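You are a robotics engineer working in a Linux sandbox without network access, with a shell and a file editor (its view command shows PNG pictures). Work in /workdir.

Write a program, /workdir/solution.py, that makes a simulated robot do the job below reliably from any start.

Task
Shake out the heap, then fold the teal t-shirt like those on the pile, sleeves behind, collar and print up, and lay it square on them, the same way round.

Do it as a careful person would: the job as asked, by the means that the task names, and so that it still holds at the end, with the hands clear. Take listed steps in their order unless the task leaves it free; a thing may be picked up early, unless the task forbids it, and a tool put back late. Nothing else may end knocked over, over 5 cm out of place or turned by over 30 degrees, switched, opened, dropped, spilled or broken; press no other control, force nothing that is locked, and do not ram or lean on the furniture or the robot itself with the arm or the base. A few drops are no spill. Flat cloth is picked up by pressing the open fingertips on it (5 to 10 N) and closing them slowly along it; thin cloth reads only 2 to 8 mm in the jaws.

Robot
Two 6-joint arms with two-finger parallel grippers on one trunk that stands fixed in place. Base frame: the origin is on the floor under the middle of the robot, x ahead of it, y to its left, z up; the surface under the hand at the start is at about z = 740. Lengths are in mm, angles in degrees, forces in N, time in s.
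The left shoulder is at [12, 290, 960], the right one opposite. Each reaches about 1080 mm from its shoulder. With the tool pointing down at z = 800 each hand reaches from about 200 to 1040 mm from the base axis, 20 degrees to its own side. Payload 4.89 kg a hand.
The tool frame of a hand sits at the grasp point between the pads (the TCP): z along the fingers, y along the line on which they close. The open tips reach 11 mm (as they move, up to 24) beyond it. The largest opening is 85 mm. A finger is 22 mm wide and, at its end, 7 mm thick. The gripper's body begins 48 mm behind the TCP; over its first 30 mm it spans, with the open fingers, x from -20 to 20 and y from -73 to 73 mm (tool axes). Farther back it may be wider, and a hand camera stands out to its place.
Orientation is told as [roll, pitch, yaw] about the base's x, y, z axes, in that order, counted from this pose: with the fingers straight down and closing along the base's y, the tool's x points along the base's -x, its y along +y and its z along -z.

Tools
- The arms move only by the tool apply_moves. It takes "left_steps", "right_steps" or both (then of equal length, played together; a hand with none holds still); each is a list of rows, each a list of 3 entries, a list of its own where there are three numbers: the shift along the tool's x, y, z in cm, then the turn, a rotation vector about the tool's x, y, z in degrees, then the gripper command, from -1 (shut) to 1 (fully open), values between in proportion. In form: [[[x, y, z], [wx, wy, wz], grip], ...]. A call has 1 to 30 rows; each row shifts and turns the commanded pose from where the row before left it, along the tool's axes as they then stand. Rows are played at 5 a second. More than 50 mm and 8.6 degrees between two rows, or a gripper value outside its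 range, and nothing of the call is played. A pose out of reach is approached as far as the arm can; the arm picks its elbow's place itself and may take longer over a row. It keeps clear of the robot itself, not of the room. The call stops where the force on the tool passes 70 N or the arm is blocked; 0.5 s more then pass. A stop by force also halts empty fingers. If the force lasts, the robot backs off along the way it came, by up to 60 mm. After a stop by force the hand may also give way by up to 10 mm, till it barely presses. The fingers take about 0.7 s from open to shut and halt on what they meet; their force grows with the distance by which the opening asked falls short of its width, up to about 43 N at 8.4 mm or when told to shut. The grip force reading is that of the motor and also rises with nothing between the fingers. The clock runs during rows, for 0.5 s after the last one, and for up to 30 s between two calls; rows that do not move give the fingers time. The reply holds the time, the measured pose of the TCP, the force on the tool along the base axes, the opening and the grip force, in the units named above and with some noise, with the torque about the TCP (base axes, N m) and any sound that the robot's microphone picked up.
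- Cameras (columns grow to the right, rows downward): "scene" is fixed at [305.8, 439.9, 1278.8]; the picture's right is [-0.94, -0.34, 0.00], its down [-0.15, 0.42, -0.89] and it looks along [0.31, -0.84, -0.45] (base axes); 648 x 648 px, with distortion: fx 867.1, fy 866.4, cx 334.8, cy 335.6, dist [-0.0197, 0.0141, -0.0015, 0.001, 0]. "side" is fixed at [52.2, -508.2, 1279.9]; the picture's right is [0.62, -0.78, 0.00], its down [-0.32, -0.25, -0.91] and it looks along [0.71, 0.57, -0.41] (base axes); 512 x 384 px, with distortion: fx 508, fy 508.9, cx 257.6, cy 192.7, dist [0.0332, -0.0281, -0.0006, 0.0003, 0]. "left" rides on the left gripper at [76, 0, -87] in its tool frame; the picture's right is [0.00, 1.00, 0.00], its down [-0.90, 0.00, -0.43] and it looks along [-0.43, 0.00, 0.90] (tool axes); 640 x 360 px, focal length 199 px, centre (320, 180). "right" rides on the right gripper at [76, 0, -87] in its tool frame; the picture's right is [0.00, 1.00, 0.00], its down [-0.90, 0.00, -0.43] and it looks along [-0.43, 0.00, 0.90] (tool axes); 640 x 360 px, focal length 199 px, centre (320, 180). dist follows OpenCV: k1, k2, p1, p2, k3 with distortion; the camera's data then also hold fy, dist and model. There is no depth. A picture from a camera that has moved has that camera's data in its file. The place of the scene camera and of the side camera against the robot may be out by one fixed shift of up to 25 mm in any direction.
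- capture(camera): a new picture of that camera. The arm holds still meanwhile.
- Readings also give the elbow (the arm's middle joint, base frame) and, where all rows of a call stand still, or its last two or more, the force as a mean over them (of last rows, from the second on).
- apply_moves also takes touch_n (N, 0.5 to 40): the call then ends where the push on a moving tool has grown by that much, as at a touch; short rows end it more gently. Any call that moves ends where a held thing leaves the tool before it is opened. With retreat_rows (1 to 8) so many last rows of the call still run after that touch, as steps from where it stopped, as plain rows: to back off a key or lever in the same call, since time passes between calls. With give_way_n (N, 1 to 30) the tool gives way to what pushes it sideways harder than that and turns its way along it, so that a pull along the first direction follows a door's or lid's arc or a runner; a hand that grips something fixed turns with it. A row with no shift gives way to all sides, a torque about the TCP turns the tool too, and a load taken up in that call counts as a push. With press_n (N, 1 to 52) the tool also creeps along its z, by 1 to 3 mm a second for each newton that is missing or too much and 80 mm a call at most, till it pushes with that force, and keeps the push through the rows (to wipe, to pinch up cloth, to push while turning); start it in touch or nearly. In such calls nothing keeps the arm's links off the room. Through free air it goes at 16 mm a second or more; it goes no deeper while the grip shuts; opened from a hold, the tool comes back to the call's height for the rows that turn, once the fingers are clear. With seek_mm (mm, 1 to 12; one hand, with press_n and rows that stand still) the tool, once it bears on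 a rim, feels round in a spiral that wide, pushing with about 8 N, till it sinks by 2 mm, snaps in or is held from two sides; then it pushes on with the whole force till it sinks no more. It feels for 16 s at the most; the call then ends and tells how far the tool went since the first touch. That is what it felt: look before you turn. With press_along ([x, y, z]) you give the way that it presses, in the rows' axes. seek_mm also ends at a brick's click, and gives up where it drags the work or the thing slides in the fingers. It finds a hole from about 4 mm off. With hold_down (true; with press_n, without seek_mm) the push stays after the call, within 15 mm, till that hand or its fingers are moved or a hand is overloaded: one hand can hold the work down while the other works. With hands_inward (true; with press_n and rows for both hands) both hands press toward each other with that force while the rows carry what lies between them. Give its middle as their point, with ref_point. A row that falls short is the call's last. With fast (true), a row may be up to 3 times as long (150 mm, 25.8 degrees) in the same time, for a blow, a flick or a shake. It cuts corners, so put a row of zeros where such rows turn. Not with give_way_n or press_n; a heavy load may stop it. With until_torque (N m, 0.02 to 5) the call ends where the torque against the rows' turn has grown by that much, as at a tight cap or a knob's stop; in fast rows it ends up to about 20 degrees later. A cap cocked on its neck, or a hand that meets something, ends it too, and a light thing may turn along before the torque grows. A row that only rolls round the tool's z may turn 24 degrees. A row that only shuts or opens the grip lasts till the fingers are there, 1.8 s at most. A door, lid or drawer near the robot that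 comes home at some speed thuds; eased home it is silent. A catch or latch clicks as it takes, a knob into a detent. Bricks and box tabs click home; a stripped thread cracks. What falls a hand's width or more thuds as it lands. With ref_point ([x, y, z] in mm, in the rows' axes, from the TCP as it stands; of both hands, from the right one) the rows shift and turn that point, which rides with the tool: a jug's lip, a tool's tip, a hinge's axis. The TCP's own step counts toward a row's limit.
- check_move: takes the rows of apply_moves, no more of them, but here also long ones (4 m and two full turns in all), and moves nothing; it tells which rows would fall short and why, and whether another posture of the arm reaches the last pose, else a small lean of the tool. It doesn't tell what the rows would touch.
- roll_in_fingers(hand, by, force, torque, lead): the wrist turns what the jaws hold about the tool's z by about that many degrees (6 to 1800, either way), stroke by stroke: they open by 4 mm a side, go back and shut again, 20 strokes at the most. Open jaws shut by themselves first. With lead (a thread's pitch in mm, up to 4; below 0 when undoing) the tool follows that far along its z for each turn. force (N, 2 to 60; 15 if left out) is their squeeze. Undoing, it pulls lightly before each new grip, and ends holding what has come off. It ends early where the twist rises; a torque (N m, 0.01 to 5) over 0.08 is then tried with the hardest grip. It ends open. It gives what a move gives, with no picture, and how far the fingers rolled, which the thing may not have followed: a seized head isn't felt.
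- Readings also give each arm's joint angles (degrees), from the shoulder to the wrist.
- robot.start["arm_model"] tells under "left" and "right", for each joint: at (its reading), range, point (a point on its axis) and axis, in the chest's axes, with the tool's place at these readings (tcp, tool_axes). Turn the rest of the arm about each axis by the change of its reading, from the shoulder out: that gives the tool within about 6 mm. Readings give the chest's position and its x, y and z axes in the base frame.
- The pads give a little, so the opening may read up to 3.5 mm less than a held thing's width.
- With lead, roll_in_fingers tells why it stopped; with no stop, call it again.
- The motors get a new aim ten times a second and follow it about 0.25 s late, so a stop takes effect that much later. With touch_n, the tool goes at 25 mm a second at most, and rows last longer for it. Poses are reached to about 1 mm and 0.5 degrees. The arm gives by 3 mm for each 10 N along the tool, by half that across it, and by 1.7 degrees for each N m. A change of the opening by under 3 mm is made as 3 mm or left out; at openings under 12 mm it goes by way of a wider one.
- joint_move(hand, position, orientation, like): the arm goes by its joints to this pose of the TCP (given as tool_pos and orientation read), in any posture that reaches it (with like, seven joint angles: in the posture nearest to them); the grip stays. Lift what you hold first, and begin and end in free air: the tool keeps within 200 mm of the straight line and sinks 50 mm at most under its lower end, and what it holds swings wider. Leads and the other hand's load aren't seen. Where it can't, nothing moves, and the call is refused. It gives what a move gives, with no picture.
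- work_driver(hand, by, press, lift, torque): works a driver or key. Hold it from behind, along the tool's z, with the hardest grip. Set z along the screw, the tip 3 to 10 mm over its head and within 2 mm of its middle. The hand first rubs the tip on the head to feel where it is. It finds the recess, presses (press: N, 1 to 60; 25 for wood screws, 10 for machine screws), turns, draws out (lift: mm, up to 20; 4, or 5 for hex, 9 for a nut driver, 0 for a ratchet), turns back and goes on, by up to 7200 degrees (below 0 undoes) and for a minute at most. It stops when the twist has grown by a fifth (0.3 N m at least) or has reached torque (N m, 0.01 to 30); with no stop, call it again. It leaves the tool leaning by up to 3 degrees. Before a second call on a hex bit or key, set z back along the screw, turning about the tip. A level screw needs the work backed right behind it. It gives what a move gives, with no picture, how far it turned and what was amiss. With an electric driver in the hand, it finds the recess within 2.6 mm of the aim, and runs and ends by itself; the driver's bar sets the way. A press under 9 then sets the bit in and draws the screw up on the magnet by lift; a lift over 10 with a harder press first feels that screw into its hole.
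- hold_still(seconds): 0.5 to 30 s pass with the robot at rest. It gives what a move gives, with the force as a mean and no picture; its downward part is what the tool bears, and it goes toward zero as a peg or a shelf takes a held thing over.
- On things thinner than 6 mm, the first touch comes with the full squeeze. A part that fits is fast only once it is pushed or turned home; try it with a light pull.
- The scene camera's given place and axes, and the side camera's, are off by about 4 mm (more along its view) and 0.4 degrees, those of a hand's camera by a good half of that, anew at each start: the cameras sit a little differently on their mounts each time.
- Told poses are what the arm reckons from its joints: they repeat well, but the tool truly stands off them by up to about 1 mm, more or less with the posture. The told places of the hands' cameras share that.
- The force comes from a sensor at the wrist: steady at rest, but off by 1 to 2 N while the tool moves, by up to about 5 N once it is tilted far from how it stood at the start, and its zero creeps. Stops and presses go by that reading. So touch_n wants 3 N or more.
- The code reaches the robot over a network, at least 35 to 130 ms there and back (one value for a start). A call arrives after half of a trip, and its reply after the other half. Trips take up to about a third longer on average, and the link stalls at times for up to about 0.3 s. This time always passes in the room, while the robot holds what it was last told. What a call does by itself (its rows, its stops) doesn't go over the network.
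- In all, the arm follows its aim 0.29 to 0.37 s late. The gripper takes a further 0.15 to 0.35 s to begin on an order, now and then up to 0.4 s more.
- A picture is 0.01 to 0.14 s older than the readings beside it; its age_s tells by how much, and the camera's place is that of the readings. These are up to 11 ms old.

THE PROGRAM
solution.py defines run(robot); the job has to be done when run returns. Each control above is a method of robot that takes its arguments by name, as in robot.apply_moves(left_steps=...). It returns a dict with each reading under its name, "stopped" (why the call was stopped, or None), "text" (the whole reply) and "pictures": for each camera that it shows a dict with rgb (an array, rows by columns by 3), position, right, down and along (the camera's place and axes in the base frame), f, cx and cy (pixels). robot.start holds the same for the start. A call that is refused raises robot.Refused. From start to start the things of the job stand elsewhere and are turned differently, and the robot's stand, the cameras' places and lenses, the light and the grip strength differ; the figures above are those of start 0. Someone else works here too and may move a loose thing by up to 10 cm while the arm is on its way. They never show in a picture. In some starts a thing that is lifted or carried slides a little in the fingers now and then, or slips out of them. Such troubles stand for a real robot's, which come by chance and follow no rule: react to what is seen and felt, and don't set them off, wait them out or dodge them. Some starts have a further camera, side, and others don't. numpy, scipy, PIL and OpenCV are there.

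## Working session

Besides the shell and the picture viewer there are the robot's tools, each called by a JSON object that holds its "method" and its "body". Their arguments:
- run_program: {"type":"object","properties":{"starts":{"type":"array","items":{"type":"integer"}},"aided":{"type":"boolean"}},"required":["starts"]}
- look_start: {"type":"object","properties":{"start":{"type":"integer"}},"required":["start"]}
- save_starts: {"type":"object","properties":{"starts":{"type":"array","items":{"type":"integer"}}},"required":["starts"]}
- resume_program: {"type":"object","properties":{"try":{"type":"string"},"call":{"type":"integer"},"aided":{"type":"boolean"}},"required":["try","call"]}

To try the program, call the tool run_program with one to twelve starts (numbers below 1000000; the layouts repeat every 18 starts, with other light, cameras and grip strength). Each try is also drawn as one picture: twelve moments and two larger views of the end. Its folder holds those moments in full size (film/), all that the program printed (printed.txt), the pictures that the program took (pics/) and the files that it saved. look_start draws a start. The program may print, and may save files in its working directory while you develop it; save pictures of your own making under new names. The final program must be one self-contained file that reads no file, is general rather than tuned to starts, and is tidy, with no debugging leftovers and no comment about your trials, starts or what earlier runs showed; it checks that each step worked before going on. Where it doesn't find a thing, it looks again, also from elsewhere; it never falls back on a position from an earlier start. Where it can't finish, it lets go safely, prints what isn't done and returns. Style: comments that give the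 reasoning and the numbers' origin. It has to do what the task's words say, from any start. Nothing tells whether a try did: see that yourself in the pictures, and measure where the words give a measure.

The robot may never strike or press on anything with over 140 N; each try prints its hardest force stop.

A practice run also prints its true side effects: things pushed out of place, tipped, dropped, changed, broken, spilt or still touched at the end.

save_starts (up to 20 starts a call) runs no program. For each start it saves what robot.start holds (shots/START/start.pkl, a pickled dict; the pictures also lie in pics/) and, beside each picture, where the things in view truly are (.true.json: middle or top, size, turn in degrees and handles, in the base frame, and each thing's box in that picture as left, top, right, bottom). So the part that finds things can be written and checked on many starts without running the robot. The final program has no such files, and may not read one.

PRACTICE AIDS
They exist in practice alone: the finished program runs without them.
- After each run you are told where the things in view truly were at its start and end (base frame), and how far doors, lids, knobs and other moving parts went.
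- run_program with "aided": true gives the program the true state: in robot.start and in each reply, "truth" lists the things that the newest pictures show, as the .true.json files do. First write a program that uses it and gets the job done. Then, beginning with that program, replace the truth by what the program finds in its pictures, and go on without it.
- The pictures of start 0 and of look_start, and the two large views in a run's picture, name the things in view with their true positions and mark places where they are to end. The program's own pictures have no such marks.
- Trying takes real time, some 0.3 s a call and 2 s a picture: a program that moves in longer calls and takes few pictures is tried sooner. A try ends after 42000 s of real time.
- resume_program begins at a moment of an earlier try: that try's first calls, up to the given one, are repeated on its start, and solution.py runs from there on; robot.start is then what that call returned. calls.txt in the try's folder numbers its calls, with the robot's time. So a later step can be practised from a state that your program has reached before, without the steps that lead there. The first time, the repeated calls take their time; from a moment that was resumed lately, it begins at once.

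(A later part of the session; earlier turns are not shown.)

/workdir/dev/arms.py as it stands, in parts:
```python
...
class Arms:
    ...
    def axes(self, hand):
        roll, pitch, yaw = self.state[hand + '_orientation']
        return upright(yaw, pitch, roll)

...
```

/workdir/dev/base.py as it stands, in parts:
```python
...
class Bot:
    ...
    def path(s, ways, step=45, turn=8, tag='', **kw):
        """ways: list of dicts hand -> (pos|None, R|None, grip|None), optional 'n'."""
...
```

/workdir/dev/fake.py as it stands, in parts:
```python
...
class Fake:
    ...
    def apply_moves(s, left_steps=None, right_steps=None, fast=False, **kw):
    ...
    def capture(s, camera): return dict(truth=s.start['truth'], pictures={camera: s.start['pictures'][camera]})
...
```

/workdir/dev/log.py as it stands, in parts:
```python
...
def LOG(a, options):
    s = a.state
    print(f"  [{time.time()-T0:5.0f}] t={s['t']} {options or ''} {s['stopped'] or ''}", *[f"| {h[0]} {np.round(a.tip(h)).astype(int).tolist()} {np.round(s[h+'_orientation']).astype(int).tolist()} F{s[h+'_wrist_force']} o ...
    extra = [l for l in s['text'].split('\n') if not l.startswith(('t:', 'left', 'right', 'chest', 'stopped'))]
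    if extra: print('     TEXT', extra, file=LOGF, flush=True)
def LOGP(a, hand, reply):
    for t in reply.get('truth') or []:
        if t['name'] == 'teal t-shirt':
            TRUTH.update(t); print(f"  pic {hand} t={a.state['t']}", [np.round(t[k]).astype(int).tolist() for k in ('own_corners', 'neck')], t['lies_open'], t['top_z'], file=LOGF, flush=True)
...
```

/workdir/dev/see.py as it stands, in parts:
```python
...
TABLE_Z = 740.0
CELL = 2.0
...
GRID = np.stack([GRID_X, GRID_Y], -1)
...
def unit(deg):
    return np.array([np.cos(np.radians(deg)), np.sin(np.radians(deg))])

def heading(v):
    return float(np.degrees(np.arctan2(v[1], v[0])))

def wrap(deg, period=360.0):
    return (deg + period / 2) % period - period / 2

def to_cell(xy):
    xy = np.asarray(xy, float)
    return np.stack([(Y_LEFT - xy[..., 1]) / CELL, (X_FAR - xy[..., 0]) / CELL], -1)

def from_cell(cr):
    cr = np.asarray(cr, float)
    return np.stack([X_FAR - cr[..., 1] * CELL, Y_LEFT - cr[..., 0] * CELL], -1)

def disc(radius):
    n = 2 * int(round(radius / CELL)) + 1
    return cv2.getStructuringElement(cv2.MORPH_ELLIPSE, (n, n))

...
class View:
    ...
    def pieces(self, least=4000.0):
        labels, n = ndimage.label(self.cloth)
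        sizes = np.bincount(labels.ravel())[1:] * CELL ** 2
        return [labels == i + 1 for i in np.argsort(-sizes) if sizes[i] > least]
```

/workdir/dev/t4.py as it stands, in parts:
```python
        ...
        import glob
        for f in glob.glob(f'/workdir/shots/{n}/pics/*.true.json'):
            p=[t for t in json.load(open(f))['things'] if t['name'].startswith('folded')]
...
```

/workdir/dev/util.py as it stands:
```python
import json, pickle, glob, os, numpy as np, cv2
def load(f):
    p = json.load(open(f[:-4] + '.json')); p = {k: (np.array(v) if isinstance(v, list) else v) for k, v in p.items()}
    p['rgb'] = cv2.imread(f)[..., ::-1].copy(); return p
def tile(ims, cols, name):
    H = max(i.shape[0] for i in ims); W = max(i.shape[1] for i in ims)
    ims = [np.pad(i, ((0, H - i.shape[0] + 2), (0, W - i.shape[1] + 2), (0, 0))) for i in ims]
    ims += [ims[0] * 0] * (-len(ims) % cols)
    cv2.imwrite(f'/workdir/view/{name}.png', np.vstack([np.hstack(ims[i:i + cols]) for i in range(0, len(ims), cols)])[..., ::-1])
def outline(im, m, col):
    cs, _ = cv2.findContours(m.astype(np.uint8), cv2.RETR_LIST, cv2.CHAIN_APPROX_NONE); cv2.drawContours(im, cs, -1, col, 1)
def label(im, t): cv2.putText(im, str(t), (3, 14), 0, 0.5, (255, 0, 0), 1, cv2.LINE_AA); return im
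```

```bash
cd /workdir; cat > dev/shape.py <<'E'

class Frame:
    """A place on the table: v runs along the heading, u to the left of it."""
    def __init__(self, origin, angle):
        self.origin, self.angle = np.asarray(origin, float), float(angle)
        self.axes = np.array([unit(angle + 90), unit(angle)])

    def xy(self, uv):
        return self.origin + np.asarray(uv, float) @ self.axes

    def uv(self, xy):
        return (np.asarray(xy, float) - self.origin) @ self.axes.T

class Pattern:
    def __init__(self, half):
        whole = [(name, side, np.array(line, float)[::side] * [side, 1]) for side in (1, -1) for name, line in half[::side]]
        self.corners = np.vstack([line for _, _, line in whole])
        samples = []
        for name, side, line in whole:
            for a, b in zip(line, line[1:]):
                n = max(1, round(np.linalg.norm(b - a) / 12))
                out = np.array([(b - a)[1], -(b - a)[0]]) / np.linalg.norm(b - a)
                samples += [(a + (i + 0.5) / n * (b - a), out, name, side) for i in range(n)]
        self.points, self.normals, self.names, self.sides = (np.array(column) for column in zip(*samples))

TEE = Pattern([('collar', [(0, 17), (30, 13), (55, 0)]), ('shoulder', [(55, 0), (75, 15), (149, 45)]),
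               ('sleeve', [(149, 45), (198, 70), (273, 123), (217, 215), (179, 204)]),
               ('side', [(179, 204), (177, 481)]), ('hem', [(177, 481), (0, 481)])])
FOLDED = Pattern([('fold', [(0, -122), (107, -122)]), ('side', [(107, -122), (107, 122)]), ('top', [(107, 122), (0, 122)])])

def border(mask):
    lines, _ = cv2.findContours(mask.astype(np.uint8), cv2.RETR_EXTERNAL, cv2.CHAIN_APPROX_NONE)
    return from_cell(max(lines, key=len)[:, 0])

def sample(field, xy):
    return ndimage.map_coordinates(field, np.moveaxis(to_cell(xy), -1, 0)[::-1], order=1, mode='nearest')

class Fit(Frame):
    def __init__(self, mask, pattern):
        inside = mask.astype(np.uint8)
        field = CELL * (cv2.distanceTransform(1 - inside, cv2.DIST_L2, 5) - cv2.distanceTransform(inside, cv2.DIST_L2, 5) + inside - 0.5)
        rim = border(mask)
        along = (np.roll(rim, -8, 0) - np.roll(rim, 8, 0)) @ [1, 1j]
        points, normals = pattern.points[:, ::-1] @ [1, 1j], pattern.normals[:, ::-1] @ [1, 1j]
        turn = (-1j * along / np.maximum(abs(along), 1e-6))[::6, None] / normals[::3]
        shift = (rim @ [1, 1j])[::6, None] - turn * points[::3]
        turn, shift = turn.reshape(-1, 1), shift.reshape(-1, 1)

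        def match(tolerance, every=1):
            p, n = shift + turn * points[::every], turn * normals[::every]
            outer, inner = (sample(field, np.stack([q.real, q.imag], -1)) for q in (p + 6 * n, p - 6 * n))
            gap = (outer + inner) / 2
            return np.clip((outer - inner) / 10, 0, 1) ** 2 * np.exp(-(gap / tolerance) ** 2), gap, p, n

        best = np.argsort(-match(14, 2)[0].sum(1))[:120]
        turn, shift = turn[best], shift[best]
        for tolerance in (25, 20, 15, 12, 10, 8, 8, 8):
            weight, gap, p, n = match(tolerance)
            slope = np.stack([n.real, n.imag, ((p - shift).conj() * n).imag / 200], -1)
            normal = np.einsum('hp,hpi,hpj->hij', weight, slope, slope) + 0.3 * np.eye(3)
            step = -np.linalg.solve(normal, np.einsum('hp,hpi->hi', weight * gap, slope)[..., None])
            shift, turn = shift + step[:, 0] + 1j * step[:, 1], turn * np.exp(1j * step[:, 2] / 200)
        weight = match(10)[0]
        corners = pattern.corners[:, ::-1].astype(np.float32)
        local = ((rim @ [1, 1j])[::12] - shift) / turn
        spill = np.array([np.mean([cv2.pointPolygonTest(corners, (q.real, q.imag), True) < -20 for q in row]) for row in local])
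        best = np.argmax(weight.mean(1) - 0.5 * spill)
        super().__init__([shift[best, 0].real, shift[best, 0].imag], np.degrees(np.angle(turn[best, 0])))
        self.pattern, self.weight, self.spill = pattern, weight[best], spill[best]

    def share(self, name=None, side=None):
        """The share of the pattern's outline, or of a part of it, that the cloth's edge follows."""
        take = np.ones(len(self.weight), bool)
        if name:
            take &= self.pattern.names == name
        if side:
            take &= self.pattern.sides == side
        return float(self.weight[take].mean())

def loose_end(mask):
    """The spot and heading of the part that stands out most from a heap."""
    rim = border(mask)
    crowd = sum(cv2.filter2D(mask.astype(np.float32), -1, disc(r) / disc(r).sum()) for r in (50, 80))
    tip = rim[np.argmin(sample(crowd, rim))]
    cloth = GRID[mask]
    outward = heading(tip - cloth[np.linalg.norm(cloth - tip, axis=1) < 80].mean(0))
    return tip - 20 * unit(outward), outward
E
cat > dev/t5.py <<'E'
import sys; sys.path.insert(0,'/workdir/dev')
from util import *; exec(open('/workdir/dev/see.py').read()); exec(open('/workdir/dev/shape.py').read())
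import re,ast
def crop(im,c,s):
    x,y=to_cell(c).astype(int); im=np.pad(im,((s,s),(s,s),(0,0))); return im[y+s//2:y+s//2+s,x+s//2:x+s//2+s].copy()
def poly(im,p,col=(255,0,255)): cv2.polylines(im,[np.round(to_cell(p)).astype(np.int32)],True,col,1)
def parts(f): return {n+str(s):round(f.share(n,s),1) for n in dict.fromkeys(f.pattern.names) for s in (1,-1)}
if __name__=='__main__':
  ims=[]
  for s in (0,1,2,3,5,6,9,10,11,12,13,14):
    d=f'runs/005_start{s}'
    L=sorted(glob.glob(d+'/pics/*_left.png')); R=sorted(glob.glob(d+'/pics/*_right.png'))
    tr=ast.literal_eval(re.search(r't=\S+ (\[.*\])',[l for l in open(d+'/log.txt') if 'pic ' in l][0]).group(1))
    v=View([load(L[2])]); c=np.array(tr[1][:2]); m=min(v.pieces(),key=lambda m:np.linalg.norm(GRID[m].mean(0)-c))
    p,h=loose_end(m); print(s,'lobe',np.round(p-tr[0][2][:2]),round(h))
    v=View([load(R[-3])]); m=v.pieces()[0]; t=time.time(); f=Fit(m,TEE); print('  ',round(time.time()-t,2),np.round(f.origin),round(f.angle),round(f.share(),2),round(f.spill,2),list(parts(f).values()))
    im=v.rgb.clip(0,255).astype(np.uint8); poly(im,f.xy(TEE.corners)); ims.append(label(crop(im,GRID[m].mean(0),360),s))
  tile(ims,4,'a')
E
python3 dev/t5.py
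```

```text
0 lobe [-31. -27.] 144
   0.08 [612. 141.] -140 0.44 0.0 [1.0, 1.0, 1.0, 0.9, 1.0, 0.2, 0.6, 0.0, 0.0, 0.0]
1 lobe [-40.   1.] 109
   0.07 [524. 334.] -139 0.47 0.0 [1.0, 1.0, 1.0, 0.9, 0.9, 0.2, 0.7, 0.0, 0.0, 0.0]
2 lobe [-39. -18.] 127
   0.08 [530. 180.] -136 0.47 0.0 [0.8, 0.9, 0.9, 1.0, 0.9, 0.2, 0.9, 0.0, 0.0, 0.0]
3 lobe [-37. -17.] 131
   0.08 [544. 177.] -136 0.32 0.0 [0.9, 0.6, 1.0, 0.2, 1.0, 0.0, 0.3, 0.0, 0.0, 0.0]
5 lobe [-36. -13.] 125
   0.08 [673. 300.] -136 0.46 0.0 [0.9, 1.0, 0.9, 0.9, 0.9, 0.2, 0.8, 0.0, 0.0, 0.0]
6 lobe [-36.  -5.] 111
   0.07 [612. 263.] -138 0.48 0.0 [0.9, 0.9, 1.0, 0.9, 0.9, 0.2, 0.8, 0.0, 0.0, 0.0]
9 lobe [-35. -24.] 141
   0.07 [522. 261.] -136 0.48 0.0 [0.9, 0.9, 0.9, 0.9, 0.9, 0.2, 0.9, 0.0, 0.1, 0.0]
10 lobe [-38. -27.] 143
   0.07 [574. 271.] -136 0.48 0.0 [0.8, 0.9, 0.9, 1.0, 0.9, 0.2, 0.9, 0.0, 0.1, 0.0]
11 lobe [-35. -13.] 124
   0.11 [530. 177.] -136 0.43 0.0 [0.8, 1.0, 0.8, 0.7, 0.8, 0.2, 0.8, 0.0, 0.0, 0.0]
12 lobe [-40.  -5.] 110
   0.08 [675. 252.] -135 0.45 0.0 [1.0, 0.9, 0.9, 0.7, 0.9, 0.2, 0.7, 0.0, 0.0, 0.0]
13 lobe [-41. -12.] 126
   0.07 [673. 309.] -136 0.5 0.0 [1.0, 0.9, 1.0, 0.9, 0.9, 0.2, 0.9, 0.0, 0.1, 0.0]
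14 lobe [-42. -13.] 125
   0.07 [558. 271.] -140 0.42 0.0 [0.9, 1.0, 1.0, 0.9, 1.0, 0.1, 0.5, 0.0, 0.0, 0.0]
```

View /workdir/view/a.png

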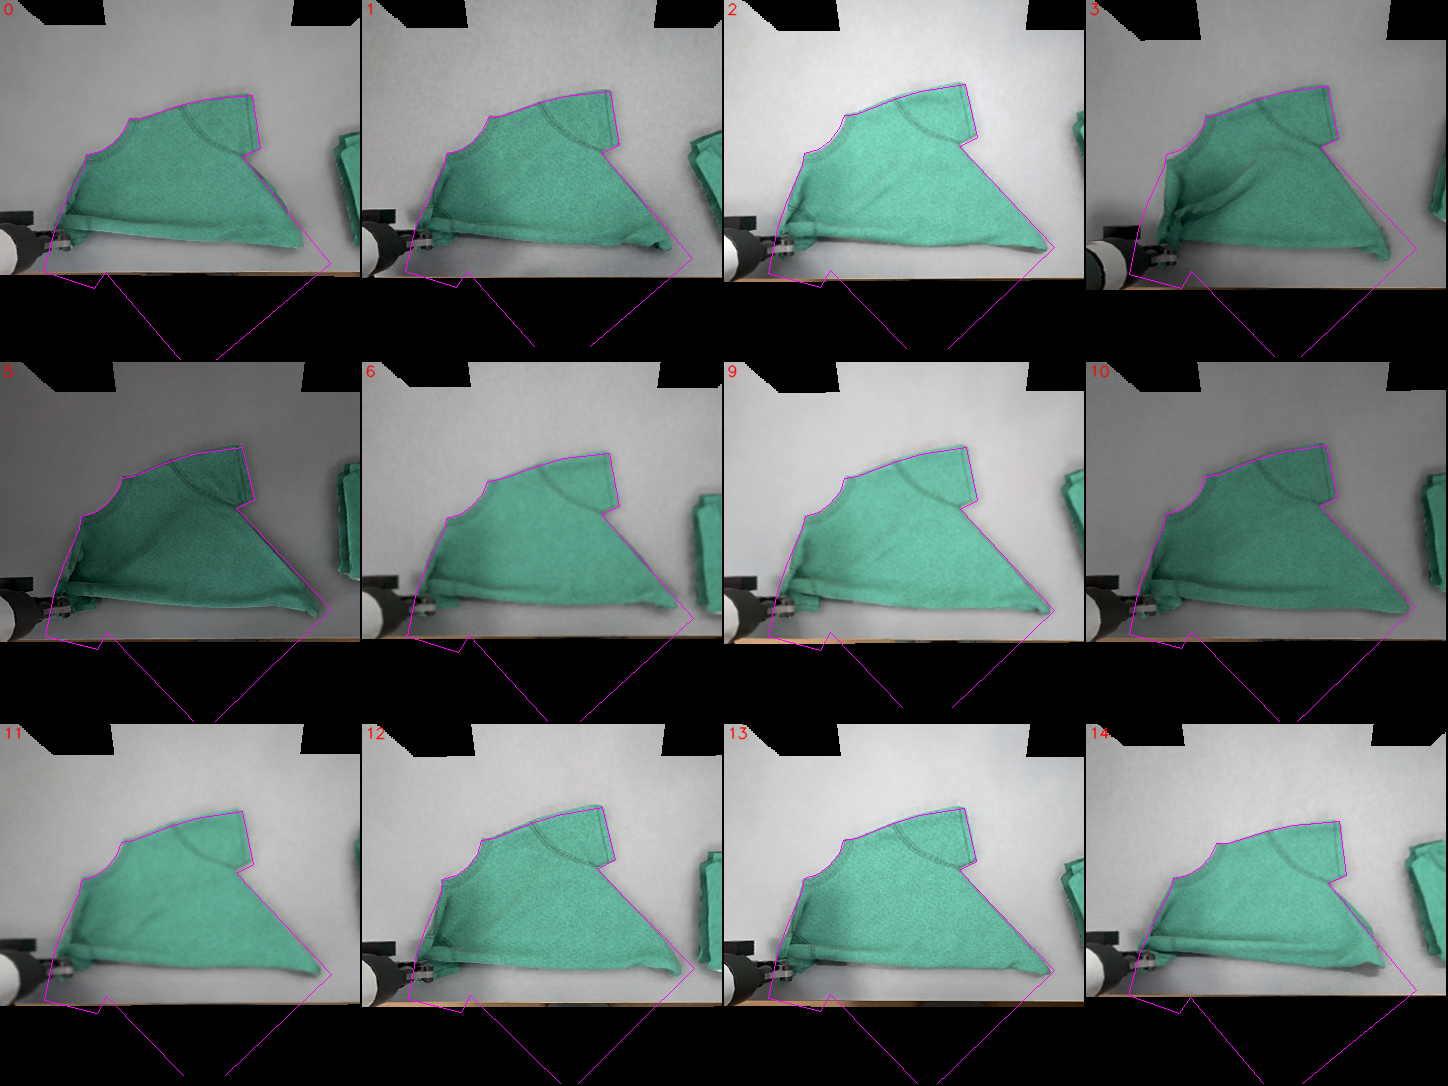

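```bash
cd /workdir; python3 - <<'E'
s=open('dev/shape.py').read()
s=s[:s.index('def loose_end')]+'''def loose_end(mask):
    """The spot and heading of the part that stands out most from a heap."""
    rim = border(mask)
    crowd = sum(cv2.filter2D(mask.astype(np.float32), -1, disc(r) / disc(r).sum()) for r in (50, 80))
    cloth = GRID[mask]
    lobe = cloth[np.linalg.norm(cloth - rim[np.argmin(sample(crowd, rim))], axis=1) < 75]
    outward = heading(lobe.mean(0) - cloth.mean(0))
    reach = lobe @ unit(outward)
    return lobe[reach > reach.max() - 35].mean(0), outward
'''
open('dev/shape.py','w').write(s)
E
python3 dev/t5.py | grep lobe | tr '\n' ';'
cat > dev/arms.py <<'E'

HANDS = ('left', 'right')
SIDE = {'left': 1.0, 'right': -1.0}
DOWN = np.diag([-1.0, 1.0, -1.0])
TIP = 24.0
SHUT, OPEN = 0.0, 85.0
KEEP = np.nan
UPRIGHT = (0.0, 0.0)

class Trouble(Exception):
    pass

def pose(xy=(KEEP, KEEP), z=KEEP, yaw=KEEP, tilt=(KEEP, KEEP), opening=KEEP):
    return np.array([*xy, z, yaw, *tilt, opening], float)

def tool_axes(yaw, tilt):
    lean = Rotation.from_rotvec([tilt[1], -tilt[0], 0], degrees=True)
    return (lean * Rotation.from_euler('z', yaw, degrees=True)).as_matrix() @ DOWN

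def tip_shortfall(opening):
    return max(0.0, 56.0 - np.sqrt(57.15 ** 2 - (opening / 2 - 4.9) ** 2))

class Arms:
    def __init__(self, robot):
        self.robot = robot
        self.state = dict(robot.start)
        self.base = {h: np.array([60.0, 420 * SIDE[h], 960]) for h in HANDS}
        self.aim = {}
        for h in HANDS:
            fingers = self.axes(h)[:, 2]
            tilt = np.degrees(np.arccos(np.clip(-fingers[2], -1, 1))) * unit(heading(fingers))
            yaw = heading((tool_axes(0, tilt) @ DOWN).T @ self.axes(h)[:, 1]) - 90
            opening = self.state[h + '_opening']
            self.aim[h] = pose(self.tip(h)[:2], self.tip(h)[2], wrap(yaw), tilt, opening if opening > 15 else SHUT)

    def axes(self, hand):
        return Rotation.from_euler('xyz', self.state[hand + '_orientation'], degrees=True).as_matrix() @ DOWN

    def tip(self, hand):
        return np.array(self.state[hand + '_tool_pos']) + TIP * self.axes(hand)[:, 2]

    def stretch(self, hand, tip, axes):
        wrist = tip - (TIP + 242) * axes[:, 2] - self.base[hand]
        plane = heading(wrist) + SIDE[hand] * np.degrees(np.arcsin(min(1.0, 134 / np.hypot(*wrist[:2]))))
        link = np.cross(axes[:, 2], [*unit(plane + 90), 0])
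        end = wrist - 100 * link / np.linalg.norm(link)
        return np.hypot(end[:2] @ unit(plane), end[2])

    def reaching(self, hand, p):
        """TCP, axes and opening for a pose; the hand leans outward as far as its reach needs."""
        outward = unit(heading(p[:3] - self.base[hand]) + 5 * SIDE[hand])
        least = np.inf
        for lean in range(80):
            trial = tool_axes(p[3], p[4:6] + lean * outward)
            stretch = self.stretch(hand, p[:3], trial)
            if stretch > least - 0.3:
                break
            axes, least = trial, stretch
            if stretch < 803:
                break
        return p[:3] - TIP * axes[:, 2], axes, p[6]

    @staticmethod
    def rows(path):
        return [[(a[1].T @ (b[0] - a[0]) / 10).tolist(), Rotation.from_matrix(a[1].T @ b[1]).as_rotvec(degrees=True).tolist(),
                 float(np.clip(b[2] / 42.5 - 1, -1, 1))] for a, b in zip(path, path[1:])]

    def move(self, *legs, step=45.0, **options):
        hands = [h for h in HANDS if any(h in leg for leg in legs)]
        now = {h: np.r_[self.tip(h), self.aim[h][3:]] for h in hands}
        path = {h: [(np.array(self.state[h + '_tool_pos']), self.axes(h), now[h][6])] for h in hands}
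        for leg in legs:
            goal = {h: np.where(np.isnan(leg.get(h, pose())), now[h], leg.get(h, pose())) for h in hands}
            longest = leg.get('step', step)
            n = max(leg.get('rows', 1), *(int(np.ceil(np.linalg.norm((goal[h] - now[h])[:3]) / longest)) for h in hands))
            while True:
                part = {h: [self.reaching(h, p) for p in np.linspace(now[h], goal[h], n + 1)] for h in hands}
                turn = max(np.linalg.norm(row[1]) for h in hands for row in self.rows(part[h]))
                if turn <= (7.5 if options else 20) or n > 40:
                    break
                n += 1
            for h in hands:
                path[h] += part[h][1:]
            now = goal
        self.aim.update(now)
        rows = {h: self.rows(path[h]) for h in hands}
        for i in range(0, len(rows[hands[0]]), 30):
            call = {h + '_steps': rows[h][i:i + 30] for h in hands}
            shift, turn = np.max([np.linalg.norm(row[:2], axis=1) for part in call.values() for row in part], axis=0)
            if shift > 4.99 or turn > 8.55:
                call['fast'] = True
            self.state.update(self.robot.apply_moves(**call, **options))
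            LOG(self, options)
            if self.state['stopped'] and 'touch_n' not in options:
                raise Trouble(self.state['stopped'])

    def picture(self, hand):
        reply = self.robot.capture(camera=hand)
        LOGP(self, hand, reply)
        return reply['pictures'][hand]

    def holds(self, hand):
        return self.aim[hand][6] == SHUT and self.state[hand + '_opening'] > 1.2

    def stance(self, hand, xy, closing, lean=0.0):
        """Yaw and tilt for a pinch. The hand leans only about its closing line, so that both tips bear."""
        options = []
        for swing in (0, 15, -15, 30, -30, 45, -45, 60, -60, 75, -75, 90):
            yaw = wrap(closing + swing - 90 + 45 * SIDE[hand], 180) - 45 * SIDE[hand]
            away = unit(yaw) * np.sign(unit(yaw) @ (xy - self.base[hand][:2]))
            for more in range(0, 36 - int(max(lean, 0)), 3):
                short = max(0, self.stretch(hand, np.r_[xy, TABLE_Z], tool_axes(yaw, (lean + more) * away)) - 800)
                options.append((abs(swing) + 1.5 * more + 20 * short, yaw, (lean + more) * away))
        return min(options, key=lambda option: option[0])[1:]

    def pinch(self, spots, opening=45.0, floor=TABLE_Z, thick=4.0, over=70.0, force=7.0):
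        """spots: hand -> (xy, closing heading[, lean])"""
        stances = {h: self.stance(h, *spot) for h, spot in spots.items()}
        low = {h: floor + thick - tip_shortfall(opening) + 9 * np.sin(np.radians(np.hypot(*stances[h][1]))) for h in spots}
        self.move({h: pose(spots[h][0], floor + over, *stances[h], opening) for h in spots},
                  {'step': 40, **{h: pose(z=low[h] + 10) for h in spots}}, {h: pose(z=low[h]) for h in spots}, step=100)
        self.move({'rows': 2, **{h: pose() for h in spots}}, {h: pose(opening=SHUT) for h in spots}, press_n=force)
E
python3 - <<'E'
import json,glob
out={}
for n in range(18):
    for f in sorted(glob.glob(f'/workdir/shots/{n}/pics/*.true.json')):
        p=[t for t in json.load(open(f))['things'] if t['name']=='teal t-shirt']
        if p: out[n]=[int(x) for x in p[0]['centre'][:2]]; break
print(out)
s=open('/workdir/dev/log.py').read()
s=s.replace("def LOGP(a, hand, reply):","PILE = {}\ndef LOGP(a, hand, reply):\n    for t in reply.get('truth') or []:\n        if t['name'].startswith('folded') and t['centre'][2] > 760: PILE.update(t)")
s+='HEAPS = '+repr(out)+'''
def layout(robot):
    T = [t for t in robot.start.get('truth', []) if t['name'] == 'teal t-shirt']
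    return min(HEAPS, key=lambda n: np.hypot(*(np.array(HEAPS[n]) - T[0]['centre'][:2]))) if T else 0
'''
open('/workdir/dev/log.py','w').write(s)
E
grep -h -A1 "press_n" runs/005_start13/log.txt | cut -c1-250; head -12 runs/005_start13/log.txt | cut -c1-250
```

```text
0 lobe [-17. -14.] 128;1 lobe [-22.   2.] 92;2 lobe [-22. -11.] 111;3 lobe [-23. -10.] 117;5 lobe [-22.  -8.] 111;6 lobe [-20.  -3.] 96;9 lobe [-22. -13.] 127;10 lobe [-23. -14.] 126;11 lobe [-20.  -8.] 110;12 lobe [-23.  -3.] 96;13 lobe [-24.  -5.] 110;14 lobe [-24.  -7.] 109;{0: [637, -92], 1: [505, 48], 2: [544, -22], 3: [527, -72], 4: [745, -224], 5: [670, 117], 6: [664, 0], 7: [509, 85], 8: [428, 117], 9: [534, 88], 10: [585, 129], 11: [569, -56], 12: [601, -35], 13: [658, 4], 14: [616, 13], 15: [529, -60], 16: [605, 70], 17: [731, 17]}
  [  200] t=11.5 {'press_n': 7.0}  | l [657, 91, 744] [0, 0, -89] F[-1.3, 1.5, 7.1] o4.3 | r [559, -220, 1200] [0, 15, 0] F[0.6, -0.6, -0.3] o85.3
  [  283] t=13.8   | l [602, -2, 1266] [0, -3, -30] F[-0.3, 0.4, -1.4] o4.3 | r [451, -330, 1150] [0, 0, 0] F[-0.3, -0.2, 0.3] o85.3
--
  [  787] t=27.7 {'press_n': 7.0}  | l [603, 528, 765] [0, 0, 0] F[-0.7, 0.1, 0.0] o4.3 | r [656, 38, 743] [0, 0, 96] F[-2.1, -1.2, 8.3] o3.5
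  [  878] t=29.8   | l [783, 377, 1081] [0, 0, 0] F[0.0, -0.8, -0.5] o4.3 | r [784, -123, 1076] [0, 0, 0] F[0.6, 2.0, -0.4] o3.5
--
  [ 1318] t=43.3 {'press_n': 7.0}  | l [463, 377, 765] [0, 0, 0] F[0.2, -0.1, -0.4] o4.3 | r [762, 71, 743] [0, 0, 134] F[-0.6, -1.8, 6.9] o3.2
span 427.2215805177109
variant 2
  [    1] t=1.4   | l [560, 220, 1200] [0, -5, 0] F[0.0, -0.6, -0.3] o85.3 | r [560, -220, 1200] [0, 15, 0] F[0.1, -1.1, -0.3] o85.3
  pic left t=1.4 [[[688, -54, 741], [636, -7, 741], [657, 110, 741], [693, 32, 741]], [678, 23, 816]] 0.17 842.0
  pic right t=1.4 [[[688, -54, 741], [636, -7, 741], [657, 110, 741], [693, 32, 741]], [678, 23, 816]] 0.17 842.0
table 383.0 662.0 cy 128.0
  [    4] t=4.0   | l [643, 5, 1022] [0, 0, 0] F[0.8, -0.1, -0.4] o85.3 | r [559, -220, 1200] [0, 15, 0] F[-0.4, -0.3, -0.4] o85.3
  pic left t=4.0 [[[688, -54, 741], [636, -7, 741], [657, 110, 741], [693, 32, 741]], [678, 23, 816]] 0.17 842.0
  [   52] t=7.9   | l [657, 92, 743] [0, 0, -90] F[0.4, 0.1, 0.5] o55.1 | r [559, -220, 1200] [0, 15, 0] F[-0.2, -0.1, -0.3] o85.3
  [  200] t=11.5 {'press_n': 7.0}  | l [657, 91, 744] [0, 0, -89] F[-1.3, 1.5, 7.1] o4.3 | r [559, -220, 1200] [0, 15, 0] F[0.6, -0.6, -0.3] o85.3
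  [  283] t=13.8   | l [602, -2, 1266] [0, -3, -30] F[-0.3, 0.4, -1.4] o4.3 | r [451, -330, 1150] [0, 0, 0] F[-0.3, -0.2, 0.3] o85.3
  [  343] t=15.8   | l [601, -2, 1267] [0, -3, -30] F[0.1, 0.2, -0.3] o4.3 | r [450, -330, 1150] [0, 0, 0] F[0.0, -0.6, -0.3] o85.3
  [  469] t=19.6   | l [603, 528, 766] [0, 0, 0] F[-0.5, 0.0, -0.2] o4.3 | r [451, -329, 1150] [0, 0, 0] F[-0.2, -0.2, 0.5] o85.3
```

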